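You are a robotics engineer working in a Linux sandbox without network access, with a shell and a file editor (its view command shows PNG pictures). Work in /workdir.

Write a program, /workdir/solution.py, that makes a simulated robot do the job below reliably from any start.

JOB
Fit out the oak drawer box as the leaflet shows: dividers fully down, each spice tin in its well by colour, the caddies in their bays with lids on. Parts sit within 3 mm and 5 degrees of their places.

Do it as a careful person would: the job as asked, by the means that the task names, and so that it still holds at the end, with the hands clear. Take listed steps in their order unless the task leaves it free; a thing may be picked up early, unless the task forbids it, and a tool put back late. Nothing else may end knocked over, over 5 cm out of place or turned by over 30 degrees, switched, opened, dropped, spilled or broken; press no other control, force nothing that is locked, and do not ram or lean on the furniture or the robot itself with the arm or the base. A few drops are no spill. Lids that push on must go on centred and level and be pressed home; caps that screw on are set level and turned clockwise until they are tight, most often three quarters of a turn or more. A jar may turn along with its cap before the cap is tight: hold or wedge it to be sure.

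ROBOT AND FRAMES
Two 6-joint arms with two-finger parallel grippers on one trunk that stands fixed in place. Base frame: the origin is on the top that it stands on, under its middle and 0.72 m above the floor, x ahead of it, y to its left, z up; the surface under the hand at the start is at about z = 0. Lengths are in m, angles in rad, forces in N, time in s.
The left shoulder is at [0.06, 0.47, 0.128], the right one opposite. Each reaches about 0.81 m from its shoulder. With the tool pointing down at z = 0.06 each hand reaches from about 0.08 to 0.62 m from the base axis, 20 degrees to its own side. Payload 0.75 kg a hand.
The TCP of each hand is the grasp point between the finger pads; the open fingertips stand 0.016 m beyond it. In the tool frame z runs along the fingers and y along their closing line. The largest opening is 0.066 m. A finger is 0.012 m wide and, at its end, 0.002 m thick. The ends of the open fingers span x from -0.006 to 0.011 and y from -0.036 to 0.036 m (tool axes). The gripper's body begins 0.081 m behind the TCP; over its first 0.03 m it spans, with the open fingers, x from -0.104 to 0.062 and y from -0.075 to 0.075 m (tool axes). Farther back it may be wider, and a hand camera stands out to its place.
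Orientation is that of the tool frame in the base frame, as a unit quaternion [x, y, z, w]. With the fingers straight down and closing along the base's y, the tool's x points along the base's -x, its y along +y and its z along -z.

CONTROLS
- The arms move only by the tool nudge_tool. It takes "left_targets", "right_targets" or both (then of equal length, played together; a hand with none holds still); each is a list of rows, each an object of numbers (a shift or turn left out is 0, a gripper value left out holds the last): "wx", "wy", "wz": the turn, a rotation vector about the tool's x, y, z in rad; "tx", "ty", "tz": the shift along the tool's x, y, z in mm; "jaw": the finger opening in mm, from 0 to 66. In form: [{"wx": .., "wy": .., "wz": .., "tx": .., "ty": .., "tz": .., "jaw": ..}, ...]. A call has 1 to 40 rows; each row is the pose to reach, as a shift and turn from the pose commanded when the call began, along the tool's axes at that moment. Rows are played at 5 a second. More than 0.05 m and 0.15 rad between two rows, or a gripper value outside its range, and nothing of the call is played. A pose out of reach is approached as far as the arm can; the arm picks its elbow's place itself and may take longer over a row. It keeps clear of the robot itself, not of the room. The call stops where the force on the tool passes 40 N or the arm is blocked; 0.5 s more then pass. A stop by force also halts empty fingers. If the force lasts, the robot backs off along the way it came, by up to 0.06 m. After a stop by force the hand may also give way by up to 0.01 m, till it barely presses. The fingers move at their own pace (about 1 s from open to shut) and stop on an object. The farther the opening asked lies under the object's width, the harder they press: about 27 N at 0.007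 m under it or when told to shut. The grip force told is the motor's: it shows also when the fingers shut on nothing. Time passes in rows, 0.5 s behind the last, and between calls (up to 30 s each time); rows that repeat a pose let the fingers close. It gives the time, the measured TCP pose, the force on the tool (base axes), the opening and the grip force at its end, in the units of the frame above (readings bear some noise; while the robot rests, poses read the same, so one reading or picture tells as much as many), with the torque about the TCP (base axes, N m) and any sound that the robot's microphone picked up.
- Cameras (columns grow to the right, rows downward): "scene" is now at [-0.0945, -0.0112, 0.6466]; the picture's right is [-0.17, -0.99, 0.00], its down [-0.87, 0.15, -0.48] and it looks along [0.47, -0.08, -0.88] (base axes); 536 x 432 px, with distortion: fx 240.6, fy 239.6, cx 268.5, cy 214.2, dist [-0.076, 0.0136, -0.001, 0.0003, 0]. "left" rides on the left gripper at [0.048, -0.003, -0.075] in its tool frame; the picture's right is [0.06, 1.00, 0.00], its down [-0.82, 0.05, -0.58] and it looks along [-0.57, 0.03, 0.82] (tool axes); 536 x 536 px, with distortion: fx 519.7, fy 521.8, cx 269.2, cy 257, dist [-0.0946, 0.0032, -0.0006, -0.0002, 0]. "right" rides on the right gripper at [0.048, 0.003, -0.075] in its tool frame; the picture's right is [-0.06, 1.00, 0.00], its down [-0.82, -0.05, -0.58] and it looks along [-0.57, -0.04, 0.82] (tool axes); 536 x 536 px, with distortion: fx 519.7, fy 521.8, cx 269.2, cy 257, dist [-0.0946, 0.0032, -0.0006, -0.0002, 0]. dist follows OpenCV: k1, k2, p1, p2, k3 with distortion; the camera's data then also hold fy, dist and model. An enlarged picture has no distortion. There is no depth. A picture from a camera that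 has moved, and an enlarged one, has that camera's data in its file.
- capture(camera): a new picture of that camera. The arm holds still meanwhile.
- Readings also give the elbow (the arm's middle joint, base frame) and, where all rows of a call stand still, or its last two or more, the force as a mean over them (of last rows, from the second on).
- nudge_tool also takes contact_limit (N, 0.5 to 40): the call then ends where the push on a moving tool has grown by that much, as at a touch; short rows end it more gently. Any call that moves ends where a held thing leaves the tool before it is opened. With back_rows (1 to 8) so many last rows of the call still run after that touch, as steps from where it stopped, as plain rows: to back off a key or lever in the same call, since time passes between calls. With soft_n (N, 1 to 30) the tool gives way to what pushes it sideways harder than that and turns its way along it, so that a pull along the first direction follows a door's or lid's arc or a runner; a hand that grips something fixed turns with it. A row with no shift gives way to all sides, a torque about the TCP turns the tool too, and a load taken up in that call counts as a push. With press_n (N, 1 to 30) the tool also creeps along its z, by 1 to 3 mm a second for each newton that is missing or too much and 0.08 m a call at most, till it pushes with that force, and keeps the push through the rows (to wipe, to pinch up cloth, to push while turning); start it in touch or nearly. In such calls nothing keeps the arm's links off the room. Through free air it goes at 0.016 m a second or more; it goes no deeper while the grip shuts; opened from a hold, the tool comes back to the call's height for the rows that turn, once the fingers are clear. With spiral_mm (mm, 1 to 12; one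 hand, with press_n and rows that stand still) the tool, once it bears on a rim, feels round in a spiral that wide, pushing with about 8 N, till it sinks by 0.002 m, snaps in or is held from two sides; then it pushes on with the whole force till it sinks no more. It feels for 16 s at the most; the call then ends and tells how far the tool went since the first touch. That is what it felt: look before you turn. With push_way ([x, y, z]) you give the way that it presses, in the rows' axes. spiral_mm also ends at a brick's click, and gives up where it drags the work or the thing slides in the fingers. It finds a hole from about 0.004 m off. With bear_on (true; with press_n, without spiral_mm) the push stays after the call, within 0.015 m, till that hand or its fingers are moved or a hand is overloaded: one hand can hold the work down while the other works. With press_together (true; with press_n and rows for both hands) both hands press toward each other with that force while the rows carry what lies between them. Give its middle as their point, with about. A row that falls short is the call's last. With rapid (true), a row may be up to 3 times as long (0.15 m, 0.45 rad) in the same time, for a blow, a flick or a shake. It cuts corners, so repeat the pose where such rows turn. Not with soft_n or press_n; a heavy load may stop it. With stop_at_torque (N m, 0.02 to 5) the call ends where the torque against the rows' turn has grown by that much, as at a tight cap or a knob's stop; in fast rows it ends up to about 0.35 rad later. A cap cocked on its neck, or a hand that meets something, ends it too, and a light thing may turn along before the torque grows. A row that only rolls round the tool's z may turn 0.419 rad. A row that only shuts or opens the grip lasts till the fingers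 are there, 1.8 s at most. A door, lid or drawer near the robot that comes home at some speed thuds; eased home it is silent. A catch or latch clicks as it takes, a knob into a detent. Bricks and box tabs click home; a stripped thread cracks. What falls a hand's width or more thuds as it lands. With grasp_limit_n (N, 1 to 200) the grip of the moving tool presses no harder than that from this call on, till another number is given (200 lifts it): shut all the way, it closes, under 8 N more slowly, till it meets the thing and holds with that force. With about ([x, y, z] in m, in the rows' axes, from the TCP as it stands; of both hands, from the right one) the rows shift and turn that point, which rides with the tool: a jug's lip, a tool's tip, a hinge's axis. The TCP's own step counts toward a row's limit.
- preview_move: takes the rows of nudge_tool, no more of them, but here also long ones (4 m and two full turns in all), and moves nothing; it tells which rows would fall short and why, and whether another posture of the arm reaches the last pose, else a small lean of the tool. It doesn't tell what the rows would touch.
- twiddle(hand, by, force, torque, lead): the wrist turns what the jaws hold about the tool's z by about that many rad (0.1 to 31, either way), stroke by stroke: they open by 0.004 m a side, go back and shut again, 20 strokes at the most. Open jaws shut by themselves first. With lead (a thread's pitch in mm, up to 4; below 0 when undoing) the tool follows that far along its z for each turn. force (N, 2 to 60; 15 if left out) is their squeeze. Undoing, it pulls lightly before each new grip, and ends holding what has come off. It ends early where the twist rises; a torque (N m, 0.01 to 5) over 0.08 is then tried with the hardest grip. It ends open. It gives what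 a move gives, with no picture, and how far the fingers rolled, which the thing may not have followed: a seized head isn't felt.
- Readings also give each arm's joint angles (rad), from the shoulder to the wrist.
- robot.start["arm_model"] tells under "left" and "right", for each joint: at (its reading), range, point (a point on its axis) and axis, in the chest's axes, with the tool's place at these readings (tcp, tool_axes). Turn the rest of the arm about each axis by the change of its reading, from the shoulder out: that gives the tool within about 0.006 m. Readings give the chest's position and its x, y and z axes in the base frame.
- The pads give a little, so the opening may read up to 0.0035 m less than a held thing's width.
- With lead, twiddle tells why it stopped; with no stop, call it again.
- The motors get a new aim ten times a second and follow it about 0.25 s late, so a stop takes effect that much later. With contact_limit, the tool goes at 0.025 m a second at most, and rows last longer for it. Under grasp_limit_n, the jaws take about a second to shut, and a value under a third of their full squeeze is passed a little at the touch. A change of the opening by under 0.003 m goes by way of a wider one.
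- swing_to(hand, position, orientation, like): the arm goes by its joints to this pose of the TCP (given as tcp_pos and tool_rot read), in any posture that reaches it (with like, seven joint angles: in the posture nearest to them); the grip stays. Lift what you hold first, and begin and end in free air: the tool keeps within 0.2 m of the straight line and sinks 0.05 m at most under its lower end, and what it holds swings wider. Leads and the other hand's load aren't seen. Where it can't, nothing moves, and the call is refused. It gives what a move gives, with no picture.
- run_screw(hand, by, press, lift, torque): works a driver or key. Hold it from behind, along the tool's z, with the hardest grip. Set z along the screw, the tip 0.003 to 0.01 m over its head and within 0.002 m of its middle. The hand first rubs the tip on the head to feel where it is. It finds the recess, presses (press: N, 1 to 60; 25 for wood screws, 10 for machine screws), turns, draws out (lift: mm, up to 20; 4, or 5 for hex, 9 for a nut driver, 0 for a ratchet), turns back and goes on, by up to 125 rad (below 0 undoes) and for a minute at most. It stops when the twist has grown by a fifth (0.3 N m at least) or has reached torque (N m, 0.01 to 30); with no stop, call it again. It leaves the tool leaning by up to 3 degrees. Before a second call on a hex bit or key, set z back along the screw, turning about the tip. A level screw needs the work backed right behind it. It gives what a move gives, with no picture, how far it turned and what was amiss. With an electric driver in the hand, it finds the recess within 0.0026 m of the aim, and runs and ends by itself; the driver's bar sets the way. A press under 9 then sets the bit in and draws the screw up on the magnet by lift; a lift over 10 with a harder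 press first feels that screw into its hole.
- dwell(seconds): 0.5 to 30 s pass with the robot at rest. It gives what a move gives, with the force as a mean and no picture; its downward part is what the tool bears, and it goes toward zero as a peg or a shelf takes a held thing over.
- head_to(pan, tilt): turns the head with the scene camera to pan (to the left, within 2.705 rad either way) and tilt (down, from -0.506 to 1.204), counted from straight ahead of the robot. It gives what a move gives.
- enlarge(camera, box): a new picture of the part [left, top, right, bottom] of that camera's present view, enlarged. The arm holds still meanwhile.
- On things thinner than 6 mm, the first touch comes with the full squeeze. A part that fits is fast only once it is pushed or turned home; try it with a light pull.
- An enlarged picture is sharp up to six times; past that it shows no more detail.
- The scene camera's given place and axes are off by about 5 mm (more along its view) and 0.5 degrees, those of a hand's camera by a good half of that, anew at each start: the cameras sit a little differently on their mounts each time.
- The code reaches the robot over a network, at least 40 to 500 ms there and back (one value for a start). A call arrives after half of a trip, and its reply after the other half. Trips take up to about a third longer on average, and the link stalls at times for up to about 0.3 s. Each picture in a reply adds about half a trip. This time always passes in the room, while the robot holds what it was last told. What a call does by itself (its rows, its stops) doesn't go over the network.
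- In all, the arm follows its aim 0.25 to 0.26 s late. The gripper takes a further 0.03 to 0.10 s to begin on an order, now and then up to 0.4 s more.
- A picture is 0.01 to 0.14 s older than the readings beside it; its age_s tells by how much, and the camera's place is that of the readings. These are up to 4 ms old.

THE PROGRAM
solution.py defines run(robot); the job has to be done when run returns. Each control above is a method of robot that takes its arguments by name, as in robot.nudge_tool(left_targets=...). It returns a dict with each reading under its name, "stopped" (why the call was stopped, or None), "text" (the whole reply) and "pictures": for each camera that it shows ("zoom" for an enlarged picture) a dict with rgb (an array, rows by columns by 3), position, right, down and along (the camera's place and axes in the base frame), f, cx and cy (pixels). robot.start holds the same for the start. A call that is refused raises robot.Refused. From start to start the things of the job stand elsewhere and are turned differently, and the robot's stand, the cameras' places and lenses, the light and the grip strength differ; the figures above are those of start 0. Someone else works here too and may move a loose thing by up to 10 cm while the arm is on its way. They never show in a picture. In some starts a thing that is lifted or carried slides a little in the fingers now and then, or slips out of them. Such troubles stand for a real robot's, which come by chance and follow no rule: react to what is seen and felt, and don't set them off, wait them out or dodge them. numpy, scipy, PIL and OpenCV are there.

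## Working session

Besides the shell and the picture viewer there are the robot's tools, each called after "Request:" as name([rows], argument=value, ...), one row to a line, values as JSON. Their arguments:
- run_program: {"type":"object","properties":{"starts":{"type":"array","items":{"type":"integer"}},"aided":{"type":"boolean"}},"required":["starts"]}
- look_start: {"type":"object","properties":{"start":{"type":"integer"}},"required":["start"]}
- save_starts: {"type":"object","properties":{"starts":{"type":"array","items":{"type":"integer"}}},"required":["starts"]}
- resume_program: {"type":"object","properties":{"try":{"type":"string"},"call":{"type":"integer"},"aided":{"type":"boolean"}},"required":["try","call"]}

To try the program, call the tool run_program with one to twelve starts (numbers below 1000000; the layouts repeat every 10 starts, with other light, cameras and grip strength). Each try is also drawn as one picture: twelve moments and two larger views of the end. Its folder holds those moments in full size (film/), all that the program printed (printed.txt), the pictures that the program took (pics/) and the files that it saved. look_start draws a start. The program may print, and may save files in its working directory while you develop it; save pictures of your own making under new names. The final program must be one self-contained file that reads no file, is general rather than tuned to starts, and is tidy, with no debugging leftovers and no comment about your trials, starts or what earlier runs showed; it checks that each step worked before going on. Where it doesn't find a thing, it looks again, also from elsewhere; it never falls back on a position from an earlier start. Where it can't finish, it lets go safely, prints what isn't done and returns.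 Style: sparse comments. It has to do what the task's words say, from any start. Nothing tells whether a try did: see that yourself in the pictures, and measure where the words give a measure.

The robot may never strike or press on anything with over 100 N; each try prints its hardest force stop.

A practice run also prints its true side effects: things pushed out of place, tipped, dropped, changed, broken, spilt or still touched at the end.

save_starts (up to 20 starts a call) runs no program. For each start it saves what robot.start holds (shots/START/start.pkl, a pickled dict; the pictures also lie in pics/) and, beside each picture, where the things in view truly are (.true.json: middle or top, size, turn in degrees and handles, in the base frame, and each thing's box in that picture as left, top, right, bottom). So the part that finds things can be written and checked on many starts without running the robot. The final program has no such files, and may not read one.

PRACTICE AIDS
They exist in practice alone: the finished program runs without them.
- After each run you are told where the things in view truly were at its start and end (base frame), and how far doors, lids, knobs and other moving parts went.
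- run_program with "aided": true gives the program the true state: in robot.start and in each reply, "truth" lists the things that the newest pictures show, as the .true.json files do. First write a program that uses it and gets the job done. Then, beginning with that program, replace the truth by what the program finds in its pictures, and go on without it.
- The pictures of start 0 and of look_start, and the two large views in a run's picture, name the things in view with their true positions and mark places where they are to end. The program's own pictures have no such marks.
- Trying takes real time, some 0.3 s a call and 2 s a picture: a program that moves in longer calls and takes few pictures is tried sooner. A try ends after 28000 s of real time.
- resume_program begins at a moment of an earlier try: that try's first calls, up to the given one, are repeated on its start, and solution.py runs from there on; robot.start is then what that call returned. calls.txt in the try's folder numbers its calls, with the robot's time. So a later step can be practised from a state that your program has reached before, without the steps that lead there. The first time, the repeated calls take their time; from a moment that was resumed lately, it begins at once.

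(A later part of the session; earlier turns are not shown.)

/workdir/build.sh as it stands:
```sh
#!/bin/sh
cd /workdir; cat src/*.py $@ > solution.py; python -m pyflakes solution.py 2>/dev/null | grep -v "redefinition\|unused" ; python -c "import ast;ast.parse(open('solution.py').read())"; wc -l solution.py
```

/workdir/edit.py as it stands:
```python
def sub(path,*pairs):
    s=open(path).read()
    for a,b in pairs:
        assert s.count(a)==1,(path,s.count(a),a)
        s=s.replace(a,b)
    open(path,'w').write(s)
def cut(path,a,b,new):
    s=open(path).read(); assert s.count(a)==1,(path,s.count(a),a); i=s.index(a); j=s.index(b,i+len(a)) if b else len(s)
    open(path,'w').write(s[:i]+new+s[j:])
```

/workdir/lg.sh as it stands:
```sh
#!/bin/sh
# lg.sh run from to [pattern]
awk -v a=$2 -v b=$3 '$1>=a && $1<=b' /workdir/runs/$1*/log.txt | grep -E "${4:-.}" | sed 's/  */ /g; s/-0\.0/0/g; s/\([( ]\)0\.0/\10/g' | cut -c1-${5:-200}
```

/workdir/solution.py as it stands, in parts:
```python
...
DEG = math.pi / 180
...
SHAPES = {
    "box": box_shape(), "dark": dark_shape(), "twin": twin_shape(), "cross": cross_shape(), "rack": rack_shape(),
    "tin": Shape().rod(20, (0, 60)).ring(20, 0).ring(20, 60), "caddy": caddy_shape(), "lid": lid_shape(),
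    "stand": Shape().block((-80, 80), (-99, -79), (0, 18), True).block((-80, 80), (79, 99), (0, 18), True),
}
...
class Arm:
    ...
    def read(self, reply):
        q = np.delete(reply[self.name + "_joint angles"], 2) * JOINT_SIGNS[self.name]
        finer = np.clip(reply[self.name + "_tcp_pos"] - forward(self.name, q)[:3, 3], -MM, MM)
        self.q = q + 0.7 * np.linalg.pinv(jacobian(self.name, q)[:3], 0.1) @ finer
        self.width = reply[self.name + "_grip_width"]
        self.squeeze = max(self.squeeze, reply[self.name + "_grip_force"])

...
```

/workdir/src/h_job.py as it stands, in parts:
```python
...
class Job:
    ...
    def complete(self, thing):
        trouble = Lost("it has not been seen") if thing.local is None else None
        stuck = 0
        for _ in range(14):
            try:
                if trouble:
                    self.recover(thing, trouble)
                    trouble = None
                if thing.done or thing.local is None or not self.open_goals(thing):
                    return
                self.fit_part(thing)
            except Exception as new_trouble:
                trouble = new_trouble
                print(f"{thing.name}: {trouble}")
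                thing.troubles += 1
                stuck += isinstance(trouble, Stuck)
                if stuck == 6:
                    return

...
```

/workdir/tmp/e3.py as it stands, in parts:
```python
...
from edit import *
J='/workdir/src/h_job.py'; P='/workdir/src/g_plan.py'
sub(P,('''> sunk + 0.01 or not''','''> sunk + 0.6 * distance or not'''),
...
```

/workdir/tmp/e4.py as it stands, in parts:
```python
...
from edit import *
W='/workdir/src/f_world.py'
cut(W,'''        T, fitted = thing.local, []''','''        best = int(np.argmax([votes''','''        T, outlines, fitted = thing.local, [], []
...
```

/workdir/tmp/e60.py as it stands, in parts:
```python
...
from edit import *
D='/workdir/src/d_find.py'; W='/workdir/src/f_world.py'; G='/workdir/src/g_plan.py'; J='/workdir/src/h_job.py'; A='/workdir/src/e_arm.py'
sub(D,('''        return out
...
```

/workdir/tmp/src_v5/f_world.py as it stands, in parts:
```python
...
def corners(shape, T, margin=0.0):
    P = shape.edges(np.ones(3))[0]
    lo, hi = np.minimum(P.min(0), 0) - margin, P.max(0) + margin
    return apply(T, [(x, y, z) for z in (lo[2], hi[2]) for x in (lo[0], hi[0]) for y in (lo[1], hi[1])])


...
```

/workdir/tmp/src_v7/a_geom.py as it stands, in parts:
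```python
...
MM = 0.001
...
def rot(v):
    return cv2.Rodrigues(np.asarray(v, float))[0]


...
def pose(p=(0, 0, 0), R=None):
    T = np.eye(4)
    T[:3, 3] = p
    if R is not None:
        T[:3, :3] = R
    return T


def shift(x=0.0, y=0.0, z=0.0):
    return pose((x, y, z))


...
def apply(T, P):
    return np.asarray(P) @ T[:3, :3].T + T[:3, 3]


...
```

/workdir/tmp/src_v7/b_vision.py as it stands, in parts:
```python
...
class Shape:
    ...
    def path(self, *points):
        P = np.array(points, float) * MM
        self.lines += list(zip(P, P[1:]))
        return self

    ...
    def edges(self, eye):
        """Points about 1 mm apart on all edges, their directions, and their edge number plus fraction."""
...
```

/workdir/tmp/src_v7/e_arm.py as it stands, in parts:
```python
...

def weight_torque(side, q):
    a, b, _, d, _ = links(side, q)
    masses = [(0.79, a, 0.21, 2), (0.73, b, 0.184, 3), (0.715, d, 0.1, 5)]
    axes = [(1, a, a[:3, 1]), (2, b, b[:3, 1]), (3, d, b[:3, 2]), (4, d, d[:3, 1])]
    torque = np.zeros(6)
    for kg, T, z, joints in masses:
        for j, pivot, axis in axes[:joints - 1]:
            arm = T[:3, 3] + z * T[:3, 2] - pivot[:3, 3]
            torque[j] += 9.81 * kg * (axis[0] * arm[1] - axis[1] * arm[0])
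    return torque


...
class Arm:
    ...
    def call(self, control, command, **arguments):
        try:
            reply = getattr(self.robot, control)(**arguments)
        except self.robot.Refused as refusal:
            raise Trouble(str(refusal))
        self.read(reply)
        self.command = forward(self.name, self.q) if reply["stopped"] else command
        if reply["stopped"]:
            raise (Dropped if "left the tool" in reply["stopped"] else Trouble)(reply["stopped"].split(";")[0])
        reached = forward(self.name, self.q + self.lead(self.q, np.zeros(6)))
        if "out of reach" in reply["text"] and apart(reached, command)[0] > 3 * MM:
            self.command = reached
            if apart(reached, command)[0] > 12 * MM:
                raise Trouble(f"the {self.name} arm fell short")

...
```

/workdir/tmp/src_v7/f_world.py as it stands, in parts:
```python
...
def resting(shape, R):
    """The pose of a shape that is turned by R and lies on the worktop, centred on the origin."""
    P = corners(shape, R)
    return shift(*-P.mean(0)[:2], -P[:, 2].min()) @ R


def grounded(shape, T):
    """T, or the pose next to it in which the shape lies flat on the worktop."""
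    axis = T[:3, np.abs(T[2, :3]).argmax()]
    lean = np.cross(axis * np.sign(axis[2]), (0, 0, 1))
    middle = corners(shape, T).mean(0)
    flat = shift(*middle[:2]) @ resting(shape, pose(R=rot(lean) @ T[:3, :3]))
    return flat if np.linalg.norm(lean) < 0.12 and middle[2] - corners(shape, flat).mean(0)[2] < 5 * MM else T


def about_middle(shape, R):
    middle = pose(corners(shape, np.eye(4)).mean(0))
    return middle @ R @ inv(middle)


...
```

Request:
run_program(starts=[91,112,98,119,90,93,95,97], aided=true)

```text
start 91: the program ran to its end; ended at 587 s after 289 calls; force stops 0; side effects: none; picture: runs/029_start91/film.png
truly, at the start (base frame, m): oak drawer box middle [0.271, -0.119, 0.039], turned -96.0 degrees; dark grooved divider middle [0.355, 0.095, 0.026], turned -90.0 degrees; twin slot divider middle [0.355, 0.135, 0.026], turned 0.0 degrees; cross divider middle [0.355, 0.215, 0.026], turned -90.0 degrees; cross divider middle [0.355, 0.175, 0.026], turned -90.0 degrees; dark spice rack middle [0.306, -0.348, 0.011], turned -89.0 degrees; red paprika tin middle [0.486, -0.405, 0.03], turned -108.0 degrees; yellow turmeric tin middle [0.238, -0.501, 0.03], turned 2.0 degrees; green oregano tin middle [0.412, -0.439, 0.03], turned -97.0 degrees; white salt tin middle [0.335, -0.496, 0.03], turned -2.0 degrees; black pepper tin middle [0.274, -0.438, 0.03], turned -89.0 degrees; oak caddy middle [0.375, 0.451, 0.027], turned -73.0 degrees; caddy lid middle [0.441, -0.51, 0.013], turned -92.0 degrees; oak caddy middle [0.445, 0.344, 0.027], turned 125.0 degrees; caddy lid middle [0.381, -0.612, 0.013], turned -108.0 degrees; oak caddy middle [0.258, 0.414, 0.027], turned 14.0 degrees
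truly, at the end (base frame, m): oak drawer box middle [0.271, -0.119, 0.039], turned -96.0 degrees; dark grooved divider middle [0.239, -0.183, 0.03], turned -96.0 degrees; twin slot divider middle [0.274, -0.086, 0.03], turned -96.0 degrees; cross divider middle [0.247, -0.116, 0.03], turned -96.0 degrees; cross divider middle [0.254, -0.051, 0.03], turned -96.0 degrees; dark spice rack middle [0.236, -0.215, 0.021], turned -96.0 degrees; red paprika tin middle [0.486, -0.405, 0.03], turned -108.0 degrees; yellow turmeric tin middle [0.238, -0.501, 0.03], turned 2.0 degrees; green oregano tin middle [0.412, -0.439, 0.03], turned -97.0 degrees; white salt tin middle [0.335, -0.496, 0.03], turned -2.0 degrees; black pepper tin middle [0.274, -0.438, 0.03], turned -89.0 degrees; oak caddy middle [0.375, 0.451, 0.027], turned -73.0 degrees; caddy lid middle [0.441, -0.51, 0.013], turned -92.0 degrees; oak caddy middle [0.445, 0.344, 0.027], turned 125.0 degrees; caddy lid middle [0.381, -0.612, 0.013], turned -108.0 degrees; oak caddy middle [0.258, 0.414, 0.027], turned 14.0 degrees
dark divider: let go for practice
cross divider 1: stopped in row 9 (left hand): the held thing left the tool
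None)
<run_path>._Cap: enough

real 752 robot 585 pics 135 calls 289

start 112: the program ran to its end; ended at 675 s after 249 calls; force stops 10, the hardest at 48 N; side effects: none; picture: runs/029_start112/film.png
truly, at the start (base frame, m): oak drawer box middle [0.306, -0.014, 0.039], turned -87.0 degrees; dark grooved divider middle [0.355, 0.195, 0.026], turned -90.0 degrees; twin slot divider middle [0.355, 0.235, 0.026], turned 0.0 degrees; cross divider middle [0.355, 0.315, 0.026], turned -90.0 degrees; cross divider middle [0.355, 0.275, 0.026], turned -90.0 degrees; dark spice rack middle [0.323, -0.23, 0.011], turned -86.0 degrees; red paprika tin middle [0.457, -0.334, 0.03], turned -89.0 degrees; yellow turmeric tin middle [0.201, -0.401, 0.03], turned -61.0 degrees; green oregano tin middle [0.323, -0.32, 0.03], turned 0.0 degrees; white salt tin middle [0.313, -0.425, 0.03], turned -40.0 degrees; black pepper tin middle [0.141, -0.246, 0.03], turned 84.0 degrees; oak caddy middle [0.361, 0.409, 0.027], turned -59.0 degrees; caddy lid middle [0.424, -0.44, 0.013], turned -94.0 degrees; oak caddy middle [0.573, 0.257, 0.027], turned 166.0 degrees; caddy lid middle [0.35, -0.563, 0.013], turned -54.0 degrees; oak caddy middle [0.467, 0.434, 0.027], turned -167.0 degrees
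truly, at the end (base frame, m): oak drawer box middle [0.306, -0.014, 0.039], turned -87.0 degrees; dark grooved divider middle [0.062, 0.118, 0.004], turned -149.0 degrees; twin slot divider middle [0.355, 0.235, 0.026], turned 0.0 degrees; cross divider middle [0.355, 0.315, 0.026], turned -90.0 degrees; cross divider middle [0.355, 0.275, 0.026], turned -90.0 degrees; dark spice rack middle [0.323, -0.23, 0.011], turned -86.0 degrees; red paprika tin middle [0.457, -0.334, 0.03], turned -89.0 degrees; yellow turmeric tin middle [0.201, -0.401, 0.03], turned -61.0 degrees; green oregano tin middle [0.323, -0.32, 0.03], turned 0.0 degrees; white salt tin middle [0.313, -0.425, 0.03], turned -40.0 degrees; black pepper tin middle [0.141, -0.246, 0.03], turned 84.0 degrees; oak caddy middle [0.361, 0.409, 0.027], turned -59.0 degrees; caddy lid middle [0.424, -0.44, 0.013], turned -94.0 degrees; oak caddy middle [0.573, 0.257, 0.027], turned 166.0 degrees; caddy lid middle [0.35, -0.563, 0.013], turned -54.0 degrees; oak caddy middle [0.467, 0.434, 0.027], turned -167.0 degrees
dark divider: let go for practice
dark divider: no way to grip it
dark divider: it was put down askew
dark divider: stopped in row 10 (left hand): the force on the tool passed its limit at 46 N (the readings are from after the stop)
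dark divider: stopped in row 10 (left hand): the force on the tool passed its limit at 46 N (the readings are from after the stop)
dark divider: stopped in row 10 (left hand): the force on the tool passed its limit at 48 N (the readings are from after the stop)
dark divider: stopped in row 10 (left hand): the force on the tool passed its limit at 46 N (the readings are from after the stop)
dark divider: stopped in row 10 (left hand): the force on the tool passed its limit at 46 N (the readings are from after the stop)
dark divider: stopped in row 9 (left hand): the force on the tool passed its limit at 48 N (the readings are from after the stop)
dark divider: stopped in row 9 (left hand): the force on the tool passed its limit at 46 N (the readings are from after the stop)
dark divider: stopped in row 9 (left hand): the force on the tool passed its limit at 48 N (the readings are from after the stop)
dark divider: stopped in row 10 (left hand): the force on the tool passed its limit at 48 N (the readings are from after the stop)
dark divider: stopped in row 9 (left hand): the force on the tool passed its limit at 48 N (the readings are from after the stop)
Not done: dark divider, twin divider, cross divider 1, cross divider 2, rack, black tin, white tin, green tin, yellow tin, red tin, caddy 1, caddy 2, caddy 3, lid 1, lid 2, lid 3
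real 883 robot 675 pics 117 calls 249

start 98: the program ran to its end; ended at 619 s after 346 calls; force stops 0; side effects: none; picture: runs/029_start98/film.png
truly, at the start (base frame, m): oak drawer box middle [0.349, -0.123, 0.039], turned 174.0 degrees; dark grooved divider middle [0.355, 0.095, 0.026], turned -90.0 degrees; twin slot divider middle [0.355, 0.135, 0.026], turned 0.0 degrees; cross divider middle [0.355, 0.215, 0.026], turned -90.0 degrees; cross divider middle [0.355, 0.175, 0.026], turned -90.0 degrees; dark spice rack middle [0.347, -0.35, 0.011], turned -89.0 degrees; red paprika tin middle [0.443, -0.423, 0.03], turned -104.0 degrees; yellow turmeric tin middle [0.162, -0.36, 0.03], turned -43.0 degrees; green oregano tin middle [0.368, -0.456, 0.03], turned -85.0 degrees; white salt tin middle [0.326, -0.566, 0.03], turned 139.0 degrees; black pepper tin middle [0.249, -0.481, 0.03], turned 9.0 degrees; oak caddy middle [0.085, 0.297, 0.027], turned 6.0 degrees; caddy lid middle [0.423, -0.549, 0.013], turned 158.0 degrees; oak caddy middle [0.598, 0.25, 0.027], turned 44.0 degrees; caddy lid middle [0.452, -0.672, 0.013], turned 155.0 degrees; oak caddy middle [0.455, 0.314, 0.027], turned 5.0 degrees
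truly, at the end (base frame, m): oak drawer box middle [0.349, -0.123, 0.039], turned 174.0 degrees; dark grooved divider middle [0.286, -0.092, 0.03], turned 174.0 degrees; twin slot divider middle [0.383, -0.125, 0.03], turned 174.0 degrees; cross divider middle [0.418, -0.104, 0.03], turned 174.0 degrees; cross divider middle [0.351, -0.098, 0.03], turned 174.0 degrees; dark spice rack middle [0.253, -0.088, 0.021], turned 175.0 degrees; red paprika tin middle [0.443, -0.423, 0.03], turned -104.0 degrees; yellow turmeric tin middle [0.162, -0.36, 0.03], turned -43.0 degrees; green oregano tin middle [0.368, -0.456, 0.03], turned -85.0 degrees; white salt tin middle [0.326, -0.566, 0.03], turned 139.0 degrees; black pepper tin middle [0.249, -0.481, 0.03], turned 9.0 degrees; oak caddy middle [0.085, 0.297, 0.027], turned 6.0 degrees; caddy lid middle [0.423, -0.549, 0.013], turned 158.0 degrees; oak caddy middle [0.598, 0.25, 0.027], turned 44.0 degrees; caddy lid middle [0.452, -0.672, 0.013], turned 155.0 degrees; oak caddy middle [0.455, 0.317, 0.027], turned 3.0 degrees
dark divider: let go for practice
cross divider 2: let go for practice
cross divider 2: it was put down askew
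rack: let go for practice
None)
<run_path>._Cap: enough

real 852 robot 619 pics 164 calls 346

start 119: the program ran to its end; ended at 617 s after 331 calls; force stops 0; side effects: none; picture: runs/029_start119/film.png
truly, at the start (base frame, m): oak drawer box middle [0.282, -0.008, 0.039], turned -77.0 degrees; dark grooved divider middle [0.355, 0.195, 0.026], turned -90.0 degrees; twin slot divider middle [0.355, 0.235, 0.026], turned 0.0 degrees; cross divider middle [0.355, 0.315, 0.026], turned -90.0 degrees; cross divider middle [0.355, 0.275, 0.026], turned -90.0 degrees; dark spice rack middle [0.231, -0.243, 0.011], turned -87.0 degrees; red paprika tin middle [0.427, -0.317, 0.03], turned 14.0 degrees; yellow turmeric tin middle [0.221, -0.328, 0.03], turned 180.0 degrees; green oregano tin middle [0.359, -0.364, 0.03], turned -95.0 degrees; white salt tin middle [0.259, -0.402, 0.03], turned -87.0 degrees; black pepper tin middle [0.281, -0.329, 0.03], turned -92.0 degrees; oak caddy middle [0.479, 0.551, 0.027], turned 1.0 degrees; caddy lid middle [0.466, -0.419, 0.013], turned -89.0 degrees; oak caddy middle [0.558, -0.025, 0.027], turned -46.0 degrees; caddy lid middle [0.343, -0.547, 0.013], turned -137.0 degrees; oak caddy middle [0.251, 0.523, 0.027], turned 177.0 degrees
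truly, at the end (base frame, m): oak drawer box middle [0.282, -0.008, 0.039], turned -77.0 degrees; dark grooved divider middle [0.273, -0.079, 0.03], turned -77.0 degrees; twin slot divider middle [0.273, 0.024, 0.03], turned -77.0 degrees; cross divider middle [0.242, 0.05, 0.03], turned -77.0 degrees; cross divider middle [0.258, -0.014, 0.03], turned -77.0 degrees; dark spice rack middle [0.282, -0.111, 0.021], turned 103.0 degrees; red paprika tin middle [0.427, -0.317, 0.03], turned 14.0 degrees; yellow turmeric tin middle [0.221, -0.328, 0.03], turned 180.0 degrees; green oregano tin middle [0.359, -0.364, 0.03], turned -95.0 degrees; white salt tin middle [0.259, -0.402, 0.03], turned -87.0 degrees; black pepper tin middle [0.281, -0.329, 0.03], turned -92.0 degrees; oak caddy middle [0.479, 0.551, 0.027], turned 1.0 degrees; caddy lid middle [0.466, -0.419, 0.013], turned -89.0 degrees; oak caddy middle [0.558, -0.025, 0.027], turned -46.0 degrees; caddy lid middle [0.343, -0.547, 0.013], turned -137.0 degrees; oak caddy middle [0.251, 0.523, 0.027], turned 177.0 degrees
dark divider: let go for practice
dark divider: no way to grip it
cross divider 1: let go for practice
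rack: let go for practice
None)
<run_path>._Cap: enough

real 893 robot 617 pics 160 calls 331

start 90: the program ran to its end; ended at 1003 s after 465 calls; force stops 0; side effects: none; picture: runs/029_start90/film.png
truly, at the start (base frame, m): oak drawer box middle [0.354, -0.122, 0.039], turned -89.0 degrees; dark grooved divider middle [0.355, 0.095, 0.026], turned -90.0 degrees; twin slot divider middle [0.355, 0.135, 0.026], turned 0.0 degrees; cross divider middle [0.355, 0.215, 0.026], turned -90.0 degrees; cross divider middle [0.355, 0.175, 0.026], turned -90.0 degrees; dark spice rack middle [0.357, -0.325, 0.011], turned -93.0 degrees; red paprika tin middle [0.45, -0.404, 0.03], turned 2.0 degrees; yellow turmeric tin middle [0.333, -0.6, 0.03], turned -66.0 degrees; green oregano tin middle [0.296, -0.406, 0.03], turned -74.0 degrees; white salt tin middle [0.341, -0.494, 0.03], turned -102.0 degrees; black pepper tin middle [0.17, -0.37, 0.03], turned 48.0 degrees; oak caddy middle [0.242, 0.369, 0.027], turned -13.0 degrees; caddy lid middle [0.444, -0.494, 0.013], turned -30.0 degrees; oak caddy middle [0.566, 0.234, 0.027], turned 29.0 degrees; caddy lid middle [0.464, -0.672, 0.013], turned -179.0 degrees; oak caddy middle [0.537, 0.418, 0.027], turned 115.0 degrees
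truly, at the end (base frame, m): oak drawer box middle [0.354, -0.122, 0.039], turned -89.0 degrees; dark grooved divider middle [0.33, -0.189, 0.03], turned -89.0 degrees; twin slot divider middle [0.352, -0.088, 0.03], turned -89.0 degrees; cross divider middle [0.329, -0.123, 0.03], turned -89.0 degrees; cross divider middle [0.328, -0.056, 0.03], turned -89.0 degrees; dark spice rack middle [0.33, -0.221, 0.021], turned 91.0 degrees; red paprika tin middle [0.45, -0.404, 0.03], turned 2.0 degrees; yellow turmeric tin middle [0.333, -0.6, 0.03], turned -66.0 degrees; green oregano tin middle [0.296, -0.406, 0.03], turned -74.0 degrees; white salt tin middle [0.341, -0.494, 0.03], turned -102.0 degrees; black pepper tin middle [0.17, -0.37, 0.03], turned 48.0 degrees; oak caddy middle [0.242, 0.369, 0.027], turned -13.0 degrees; caddy lid middle [0.444, -0.494, 0.013], turned -30.0 degrees; oak caddy middle [0.566, 0.234, 0.027], turned 29.0 degrees; caddy lid middle [0.464, -0.672, 0.013], turned -179.0 degrees; oak caddy middle [0.537, 0.418, 0.027], turned 115.0 degrees
dark divider: let go for practice
dark divider: no way to grip it
dark divider: no way to grip it
dark divider: stopped in row 15 (left hand): the held thing left the tool
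twin divider: let go for practice
rack: let go for practice
None)
<run_path>._Cap: enough

real 1431 robot 1003 pics 239 calls 465

start 93: the program ran to its end; ended at 687 s after 299 calls; force stops 0; side effects: none; picture: runs/029_start93/film.png
truly, at the start (base frame, m): oak drawer box middle [0.342, -0.032, 0.039], turned -92.0 degrees; dark grooved divider middle [0.355, 0.195, 0.026], turned -90.0 degrees; twin slot divider middle [0.355, 0.235, 0.026], turned 0.0 degrees; cross divider middle [0.355, 0.315, 0.026], turned -90.0 degrees; cross divider middle [0.355, 0.275, 0.026], turned -90.0 degrees; dark spice rack middle [0.342, -0.234, 0.011], turned -90.0 degrees; red paprika tin middle [0.477, -0.386, 0.03], turned -110.0 degrees; yellow turmeric tin middle [0.228, -0.407, 0.03], turned 118.0 degrees; green oregano tin middle [0.407, -0.343, 0.03], turned 69.0 degrees; white salt tin middle [0.385, -0.441, 0.03], turned 127.0 degrees; black pepper tin middle [0.309, -0.345, 0.03], turned -121.0 degrees; oak caddy middle [0.349, 0.391, 0.027], turned 137.0 degrees; caddy lid middle [0.466, -0.478, 0.013], turned 168.0 degrees; oak caddy middle [0.235, 0.513, 0.027], turned 178.0 degrees; caddy lid middle [0.484, -0.584, 0.013], turned 87.0 degrees; oak caddy middle [0.393, 0.53, 0.027], turned -166.0 degrees
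truly, at the end (base frame, m): oak drawer box middle [0.342, -0.032, 0.039], turned -92.0 degrees; dark grooved divider middle [0.314, -0.099, 0.03], turned -92.0 degrees; twin slot divider middle [0.342, 0.001, 0.03], turned -92.0 degrees; cross divider middle [0.318, -0.032, 0.03], turned -92.0 degrees; cross divider middle [0.32, 0.034, 0.03], turned -92.0 degrees; dark spice rack middle [0.314, -0.131, 0.021], turned -92.0 degrees; red paprika tin middle [0.477, -0.386, 0.03], turned -110.0 degrees; yellow turmeric tin middle [0.228, -0.407, 0.03], turned 118.0 degrees; green oregano tin middle [0.407, -0.343, 0.03], turned 69.0 degrees; white salt tin middle [0.385, -0.441, 0.03], turned 127.0 degrees; black pepper tin middle [0.309, -0.345, 0.03], turned -121.0 degrees; oak caddy middle [0.349, 0.4, 0.027], turned 134.0 degrees; caddy lid middle [0.466, -0.478, 0.013], turned 168.0 degrees; oak caddy middle [0.235, 0.513, 0.027], turned 178.0 degrees; caddy lid middle [0.484, -0.584, 0.013], turned 87.0 degrees; oak caddy middle [0.393, 0.53, 0.027], turned -166.0 degrees
dark divider: let go for practice
cross divider 2: let go for practice
None)
<run_path>._Cap: enough

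real 843 robot 685 pics 135 calls 299

start 95: the program ran to its end; ended at 731 s after 325 calls; force stops 0; side effects: none; picture: runs/029_start95/film.png
truly, at the start (base frame, m): oak drawer box middle [0.302, -0.105, 0.039], turned -170.0 degrees; dark grooved divider middle [0.355, 0.095, 0.026], turned -90.0 degrees; twin slot divider middle [0.355, 0.135, 0.026], turned 0.0 degrees; cross divider middle [0.355, 0.215, 0.026], turned -90.0 degrees; cross divider middle [0.355, 0.175, 0.026], turned -90.0 degrees; dark spice rack middle [0.35, -0.344, 0.011], turned -93.0 degrees; red paprika tin middle [0.468, -0.417, 0.03], turned -93.0 degrees; yellow turmeric tin middle [0.266, -0.548, 0.03], turned 158.0 degrees; green oregano tin middle [0.374, -0.424, 0.03], turned -86.0 degrees; white salt tin middle [0.301, -0.459, 0.03], turned 88.0 degrees; black pepper tin middle [0.102, -0.349, 0.03], turned 144.0 degrees; oak caddy middle [0.53, 0.43, 0.027], turned 40.0 degrees; caddy lid middle [0.424, -0.513, 0.013], turned -82.0 degrees; oak caddy middle [0.491, 0.308, 0.027], turned -68.0 degrees; caddy lid middle [0.458, -0.629, 0.013], turned 165.0 degrees; oak caddy middle [0.219, 0.342, 0.027], turned 70.0 degrees
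truly, at the end (base frame, m): oak drawer box middle [0.302, -0.105, 0.039], turned -170.0 degrees; dark grooved divider middle [0.232, -0.092, 0.03], turned -170.0 degrees; twin slot divider middle [0.336, -0.097, 0.03], turned -170.0 degrees; cross divider middle [0.363, -0.069, 0.03], turned -170.0 degrees; cross divider middle [0.298, -0.08, 0.03], turned -170.0 degrees; dark spice rack middle [0.2, -0.098, 0.021], turned -170.0 degrees; red paprika tin middle [0.468, -0.417, 0.03], turned -93.0 degrees; yellow turmeric tin middle [0.266, -0.548, 0.03], turned 158.0 degrees; green oregano tin middle [0.374, -0.424, 0.03], turned -86.0 degrees; white salt tin middle [0.301, -0.459, 0.03], turned 88.0 degrees; black pepper tin middle [0.102, -0.349, 0.03], turned 144.0 degrees; oak caddy middle [0.53, 0.43, 0.027], turned 40.0 degrees; caddy lid middle [0.424, -0.513, 0.013], turned -82.0 degrees; oak caddy middle [0.491, 0.308, 0.027], turned -68.0 degrees; caddy lid middle [0.458, -0.629, 0.013], turned 165.0 degrees; oak caddy middle [0.219, 0.342, 0.027], turned 70.0 degrees
dark divider: let go for practice
cross divider 1: let go for practice
rack: let go for practice
None)
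<run_path>._Cap: enough

real 890 robot 729 pics 149 calls 325

start 97: the program ran to its end; ended at 849 s after 337 calls; force stops 0; side effects: none; picture: runs/029_start97/film.png
truly, at the start (base frame, m): oak drawer box middle [0.337, -0.098, 0.039], turned -92.0 degrees; dark grooved divider middle [0.355, 0.095, 0.026], turned -90.0 degrees; twin slot divider middle [0.355, 0.135, 0.026], turned 0.0 degrees; cross divider middle [0.355, 0.215, 0.026], turned -90.0 degrees; cross divider middle [0.355, 0.175, 0.026], turned -90.0 degrees; dark spice rack middle [0.3, -0.311, 0.012], turned -88.0 degrees; red paprika tin middle [0.46, -0.351, 0.03], turned -119.0 degrees; yellow turmeric tin middle [0.218, -0.517, 0.03], turned -23.0 degrees; green oregano tin middle [0.386, -0.387, 0.03], turned -72.0 degrees; white salt tin middle [0.358, -0.478, 0.03], turned -145.0 degrees; black pepper tin middle [0.29, -0.492, 0.03], turned 109.0 degrees; oak caddy middle [0.288, 0.284, 0.027], turned -103.0 degrees; caddy lid middle [0.468, -0.48, 0.013], turned -73.0 degrees; oak caddy middle [0.541, 0.354, 0.027], turned 19.0 degrees; caddy lid middle [0.316, -0.63, 0.013], turned -168.0 degrees; oak caddy middle [0.308, 0.445, 0.027], turned 31.0 degrees
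truly, at the end (base frame, m): oak drawer box middle [0.337, -0.098, 0.039], turned -92.0 degrees; dark grooved divider middle [0.31, -0.163, 0.03], turned -92.0 degrees; twin slot divider middle [0.337, -0.064, 0.03], turned -92.0 degrees; cross divider middle [0.314, -0.031, 0.03], turned -92.0 degrees; cross divider middle [0.312, -0.097, 0.03], turned -92.0 degrees; dark spice rack middle [0.308, -0.197, 0.021], turned -92.0 degrees; red paprika tin middle [0.46, -0.351, 0.03], turned -119.0 degrees; yellow turmeric tin middle [0.218, -0.517, 0.03], turned -23.0 degrees; green oregano tin middle [0.386, -0.387, 0.03], turned -72.0 degrees; white salt tin middle [0.358, -0.478, 0.03], turned -145.0 degrees; black pepper tin middle [0.29, -0.492, 0.03], turned 109.0 degrees; oak caddy middle [0.288, 0.284, 0.027], turned -103.0 degrees; caddy lid middle [0.468, -0.48, 0.013], turned -73.0 degrees; oak caddy middle [0.541, 0.354, 0.027], turned 19.0 degrees; caddy lid middle [0.316, -0.63, 0.013], turned -168.0 degrees; oak caddy middle [0.308, 0.445, 0.027], turned 31.0 degrees
dark divider: let go for practice
dark divider: no way to grip it
dark divider: no way to grip it
cross divider 1: let go for practice
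None)
<run_path>._Cap: enough

real 1103 robot 847 pics 166 calls 337
```

```bash
cd /workdir; ./lg.sh 029_start112 76 150 "" 190 | grep -v "fit \|SEARCH" | head -60
```

```text
 76 l MOVE 28 err (-1.0 0.4 0)(0.1 0 0) q (-2 -2 3 2 -0 -3) F (-1 -0 -0) w0.0
 78 l move 50 err (-3.6 -9.0 8.0)(-1.2 -0.4 -0.6) q (-15 -13 -5 -15 0 2) F (-3 -4 6) w0.0
 79 l move 31 err (-0.3 0.3 -1.4)(0.2 0 -0.1) q (-1 -2 5 3 -4 2) F (0 0 -2) w0.0
 80 l grip 66.0 -> 66.1 0N
 80 TROUBLE dark divider Stuck('no way to grip it') ['(240 470 269)', '(240 -470 270)']
 100 WAYS dark divider [454, 413, 386, 402] turned 0
 100 REFRESH (406.3 168.7 25.0)(93.3 91.8 -51.3) missing [] 
 100 PLAN dark divider L(4,0,14|0) cost 2.0 1.8s real 457 robot 207
 103 l MOVE 26 err (-1.2 0.1 -0.1)(0.1 0.1 -0.4) q (-1 -1 2 -0 3 5) F (-2 2 -2) w66.1
 105 WAYS dark divider [709, 609, 560, 599] turned 1
 106 l move 4 err (0.3 0.5 0.6)(0 -0.1 -0.1) q (1 -1 -0 0 1 2) F (-0 0 -2) w30.1
 107 l move 4 err (-0.8 0.2 -0.1)(0 0.1 0.2) q (-0 -1 3 -1 -0 -3) F (-2 2 -2) w30.1
 108 l grip 0 -> 9.0 33N
 108 PLAN dark divider L(-0,0,20|0) STOP(60 120 33) cost 23.0 2.5s real 482 robot 279
 110 l MOVE 32 err (0 -0.7 0.6)(0.1 0 0.2) q (-1 0 -3 2 1 -8) F (-0 -2 -1) w6.8
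 113 MEAS off(-219.8 -207.5 49.9)(73.7 122.3 -27.3) est-true(-1.2 2.1 -0.2)
 114 l move 7 err (-0.8 -0.2 2.4)(-0.1 0.4 -0.2) q (1 -3 -3 -1 11 -0) F (-1 2 3) w6.8
 116 l grip 13.0 -> 13.0 0N
 117 l move 35 err (0.9 0.5 0)(0 0 -0.1) q (-0 3 -2 1 -1 2) F (-0 1 -0) w13.0
 118 l grip 66.0 -> 66.1 0N
 118 TROUBLE dark divider Lost('it was put down askew') ['(241 470 270)', '(240 -470 270)']
 132 WAYS dark divider [577, 550, 502, 550] turned 180
 132 REFRESH (76.7 130.2 2.9)(124.4 32.9 -98.0) missing [] 
 132 PLAN STROKE left (60 121 2) (5 3 0) 007
 135 l MOVE 40 err (0.2 0.3 1.2)(0.1 -0.1 -0.2) q (-0 -2 -2 2 6 3) F (0 3 -1) w0.0
 136 STOPPED stopped in row 10 (left hand): the force on the tool passed its limit at 46 N (the readings are from after the stop); the commanded pose is now the measured one
 136 TROUBLE dark divider Trouble('stopped in row 10 (left hand): the force on the tool passed its limit at 46 N (the readings are from after the ['(61 117 25)', '(239 -470 270)']
 138 l move 41 err (-0.4 2.4 0.1)(-0.6 -0.1 0.2) q (23 3 0 -9 6 18) F (0 -0 -1) w0.0
 139 l grip 66.0 -> 66.1 0N
 143 REFRESH None missing [] 
 143 PLAN STROKE left (60 121 2) (5 3 0) 007
 146 l MOVE 41 err (-1.1 -2.3 4.2)(-0.8 -0.2 -0.2) q (-5 -10 -3 4 -1 -4) F (-1 -1 0) w0.0
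 147 l move 1 err (1.1 0 -0.1)(0.3 0.1 -0.1) q (4 3 -3 -3 5 8) F (0 -3 -0) w0.0
 148 STOPPED stopped in row 10 (left hand): the force on the tool passed its limit at 46 N (the readings are from after the stop); the commanded pose is now the measured one
 148 TROUBLE dark divider Trouble('stopped in row 10 (left hand): the force on the tool passed its limit at 46 N (the readings are from after the ['(61 117 25)', '(239 -470 270)']
 150 l move 41 err (0.4 2.1 0.5)(-0.6 -0.2 0.1) q (21 4 -2 -10 4 18) F (-0 -0 -2) w0.0
```

View /workdir/runs/029_start112/film.png

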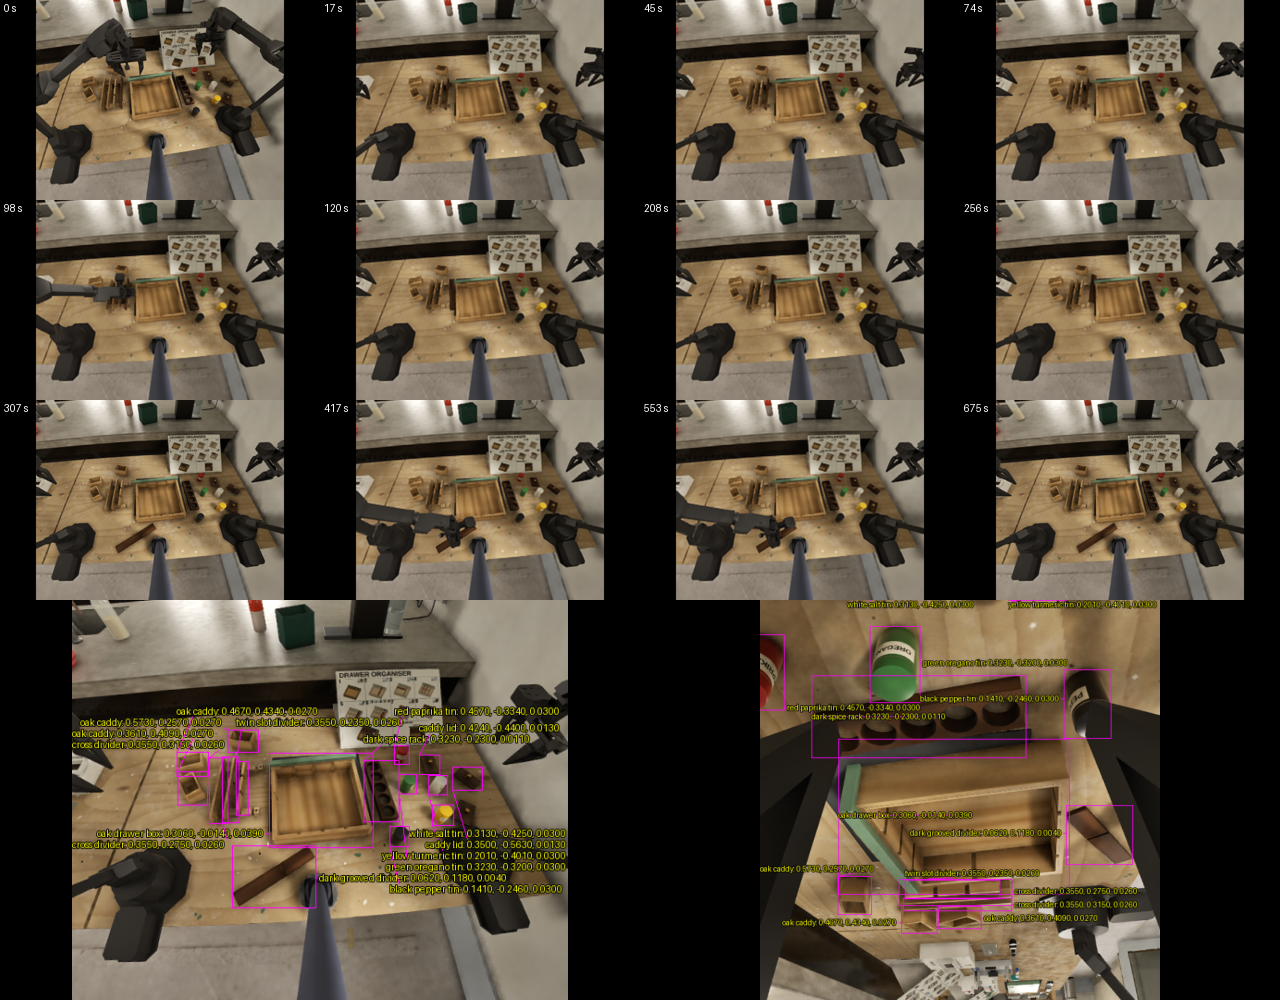

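```bash
cd /workdir; export OMP_NUM_THREADS=1; cat > tmp/e1.py <<'E'
import sys; sys.path.insert(0,'/workdir')
from edit import *
cut('src/f_world.py',"def grounded(shape, T):","def about_middle",'''def grounded(shape, T):
    """T kept above the worktop, or the pose next to it in which the shape lies flat there."""
    axis = T[:3, np.abs(T[2, :3]).argmax()]
    lean = np.cross(axis * np.sign(axis[2]), (0, 0, 1))
    angle, P = math.asin(np.linalg.norm(lean)), corners(shape, T)
    flat = shift(*P.mean(0)[:2]) @ resting(shape, pose(R=rot(lean / np.sinc(angle / math.pi)) @ T[:3, :3]))
    if (P - corners(shape, flat))[:, 2].mean() < (5 if angle < 0.12 else 1) * MM and angle < 0.45:
        return flat
    return shift(z=max(0.0, -apply(T, shape.edges(np.ones(3))[0])[:, 2].min() - MM)) @ T


''')
sub('src/e_arm.py',('''def weight_torque(''','''class Blocked(Lost):
    """The hand has met something hard."""


def weight_torque('''),
('(Dropped if "left the tool" in reply["stopped"] else Trouble)','(Dropped if "left the tool" in reply["stopped"] else Blocked)'))
sub('src/h_job.py',("""                stuck += isinstance(trouble, Stuck)
                if stuck == 6:
""","""                patience -= {Stuck: 1, Blocked: 2}.get(type(trouble), 0)
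                if patience <= 0:
"""),("        stuck = 0\n","        patience = 7\n"))
E
python tmp/e1.py; grep -h STOPPED runs/0[12]*/log.txt | grep -v "left the tool" | cut -c1-110 | sed 's/^ *[0-9]* //' | sed 's/[0-9]\+/N/g' | sort | uniq -c; grep -l "passed its limit\|blocked" runs/0[12]*/log.txt; for s in 90 97 119; do ./lg.sh 029_start$s 0 999 "PLAN|TROUBLE|REFRESH|SHORT|STOPPED" 130 | head -14; done
```

```text
      6 STOPPED stopped in row N (left hand): the force on the tool passed its limit at N N (the readings are f
      5 STOPPED stopped in row N (left hand): the force on the tool passed its limit at N N (the readings are fr
      2 STOPPED stopped in row N (right hand): the arm was blocked (upper arm on something outside); the command
      2 STOPPED stopped in row N (right hand): the force on the tool passed its limit at N N (the readings are 
      6 STOPPED stopped in row N (right hand): the force on the tool passed its limit at N N (the readings are f
runs/016_start30/log.txt
runs/022_start59/log.txt
runs/024_start80/log.txt
runs/024_start81/log.txt
runs/024_start82/log.txt
runs/025_start91/log.txt
runs/029_start112/log.txt
 47 PLAN dark divider L(0,-28,15|10) (360 0 105)-160 R(0,46,15|30) cost 4.9 5.6s real 88 robot 69
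 57 TROUBLE dark divider Dropped('let go for practice') ['(329 104 124)', '(245 -465 271)']
 76 REFRESH (361.5 76.9 13.8)(73.0 72.7 -67.4) missing [] 
 76 PLAN STROKE left (494 56 12) (-208 1 0) 0
 83 TROUBLE dark divider Stuck('no way to grip it') ['(240 471 269)', '(245 -464 272)']
 103 REFRESH (365.1 77.1 4.0)(69.6 69.1 -69.6) missing [] 
 103 PLAN STROKE left (498 56 4) (-208 1 0) 0
 110 TROUBLE dark divider Stuck('no way to grip it') ['(241 470 269)', '(245 -464 272)']
 130 REFRESH (163.5 54.7 4.0)(62.2 73.5 -62.2) missing [] 
 130 PLAN dark divider L(3,-14,20|-0) (360 -50 105)-120 R(0,46,15|20) cost 5.6 2.6s real 647 robot 318
 140 STOPPED stopped in row 15 (left hand): the held thing left the tool; the commanded pose is now the measured one
 140 TROUBLE dark divider Dropped('stopped in row 15 (left hand): the held thing left the tool') ['(229 -17 106)', '(245 -465 272)
 163 REFRESH (189.8 20.8 4.0)(-65.0 -71.9 -65.0) missing [] 
 163 PLAN dark divider L(-3,-42,20|0) (240 0 105)160 R(0,46,15|-0) cost 6.1 2.7s real 770 robot 405
 49 PLAN dark divider L(0,-28,15|10) (360 0 105)-160 R(0,46,15|30) cost 4.9 7.2s real 105 robot 95
 58 TROUBLE dark divider Dropped('let go for practice') ['(327 93 126)', '(241 -469 270)']
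 71 REFRESH (356.5 77.5 21.3)(-71.2 -67.1 -72.2) missing [] 
 71 PLAN STROKE left (490 89 22) (-128 8 0) 0
 77 TROUBLE dark divider Stuck('no way to grip it') ['(241 470 270)', '(241 -469 270)']
 94 REFRESH (309.7 79.7 17.5)(-74.1 -62.1 -67.0) missing [] 
 94 PLAN STROKE left (356 97 18) (-72 4 0) 0
 99 TROUBLE dark divider Stuck('no way to grip it') ['(240 471 269)', '(241 -469 270)']
 116 REFRESH (266.9 80.6 21.4)(-70.0 -67.9 -71.1) missing [] 
 116 PLAN dark divider L(-8,-42,20|0) (240 -50 105)60 R(0,0,15|20) cost 4.4 7.1s real 563 robot 317
 163 PLAN twin divider L(0,-12,15|-20) cost 1.5 0.6s real 688 robot 476
 203 PLAN cross divider 1 L(0,-12,15|-10) cost 1.8 0.9s real 773 robot 552
 212 TROUBLE cross divider 1 Dropped('let go for practice') ['(344 153 128)', '(239 -470 271)']
 225 REFRESH (355.6 150.0 21.0)(66.3 69.3 -68.2) missing [] 
 48 PLAN dark divider L(0,46,15|10) (360 50 105)0 R(0,-28,15|30) cost 5.0 3.5s real 89 robot 71
 57 TROUBLE dark divider Dropped('let go for practice') ['(405 178 140)', '(240 -470 269)']
 70 REFRESH (360.8 163.6 20.8)(-58.0 -74.4 -59.4) missing [] 
 70 PLAN STROKE left (348 214 21) (3 -14 0) 0
 75 TROUBLE dark divider Stuck('no way to grip it') ['(241 471 271)', '(240 -470 270)']
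 89 REFRESH (361.3 160.6 20.8)(-58.6 -74.0 -60.1) missing [] 
 89 PLAN dark divider L(-3,42,20|0) (360 50 105)80 R(0,-28,15|-10) cost 6.5 6.4s real 338 robot 168
 134 PLAN twin divider L(0,-12,15|-0) cost 0.6 0.7s real 463 robot 291
 180 PLAN cross divider 1 L(0,0,15|-0) cost 1.0 1.4s real 542 robot 353
 189 TROUBLE cross divider 1 Dropped('let go for practice') ['(365 263 130)', '(240 -470 269)']
 202 REFRESH (361.2 259.2 21.3)(71.8 66.6 -72.8) missing [] 
 202 PLAN cross divider 1 L(3,-14,20|-0) (300 -50 105)-60 R(0,46,15|-0) cost 4.3 5.5s real 622 robot 379
 249 PLAN cross divider 2 L(0,0,15|-0) cost 0.9 1.1s real 742 robot 493
 280 PLAN rack R(0,0,6|-0) cost 0.9 0s real 801 robot 542
```

```bash
cd /workdir; export OMP_NUM_THREADS=1; cat > tmp/t63.py <<'E'
exec(open('/workdir/pre.py').read())
def at(p,r): return pose(np.array(p)*MM,rot(np.array(r)*DEG))
for k,T in [('dark',at((76.7,130.2,2.9),(124.4,32.9,-98.0))),('dark',at((353.6,160.6,1.3),(33.1,33.2,-85.2))),('dark',at((356.5,77.5,21.3),(-71.2,-67.1,-72.2))),('tin',at((300,0,-3),(0,0,0))),('tin',at((300,0,19),(0,87,0))),('caddy',at((300,0,2),(3,0,0))),('lid',at((300,0,1),(8,0,0)))]:
    G=grounded(SHAPES[k],T); print(k,T[2,:3],corners(SHAPES[k],T)[:,2].min()*1e3,'->',G[2,:3],corners(SHAPES[k],G)[:,2].min()*1e3)
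E
python tmp/t63.py; ./build.sh; python -m pyflakes solution.py; rm -rf tmp/src_v8; cp -r src tmp/src_v8; awk 'length>132' solution.py | wc -l; du -sh runs; df -h . | tail -1
```

```text
dark [-0.97  0.   -0.23] -10.423218436319706 -> [-1. -0.  0.] 0.0
dark [-0.67  0.    0.74] -1.4970187986317085 -> [-0.67  0.    0.74] -1.0004075331703786
dark [1.   0.   0.01] 17.23254031408276 -> [1.   0.   0.01] 17.23254031408276
tin [0. 0. 1.] -3.0 -> [0. 0. 1.] 0.0
tin [-1.    0.    0.05] -0.9663828544131149 -> [-1.  0. -0.] 0.0
caddy [0.   0.05 1.  ] -0.30278207468952856 -> [0. 0. 1.] 0.0
lid [0.   0.14 0.99] -5.123616442242879 -> [0. 0. 1.] 0.0
2465 solution.py
1
9.7G	runs
/dev/vda        252G   12G   71G  14% /
python3.13: No module named pyflakes
```

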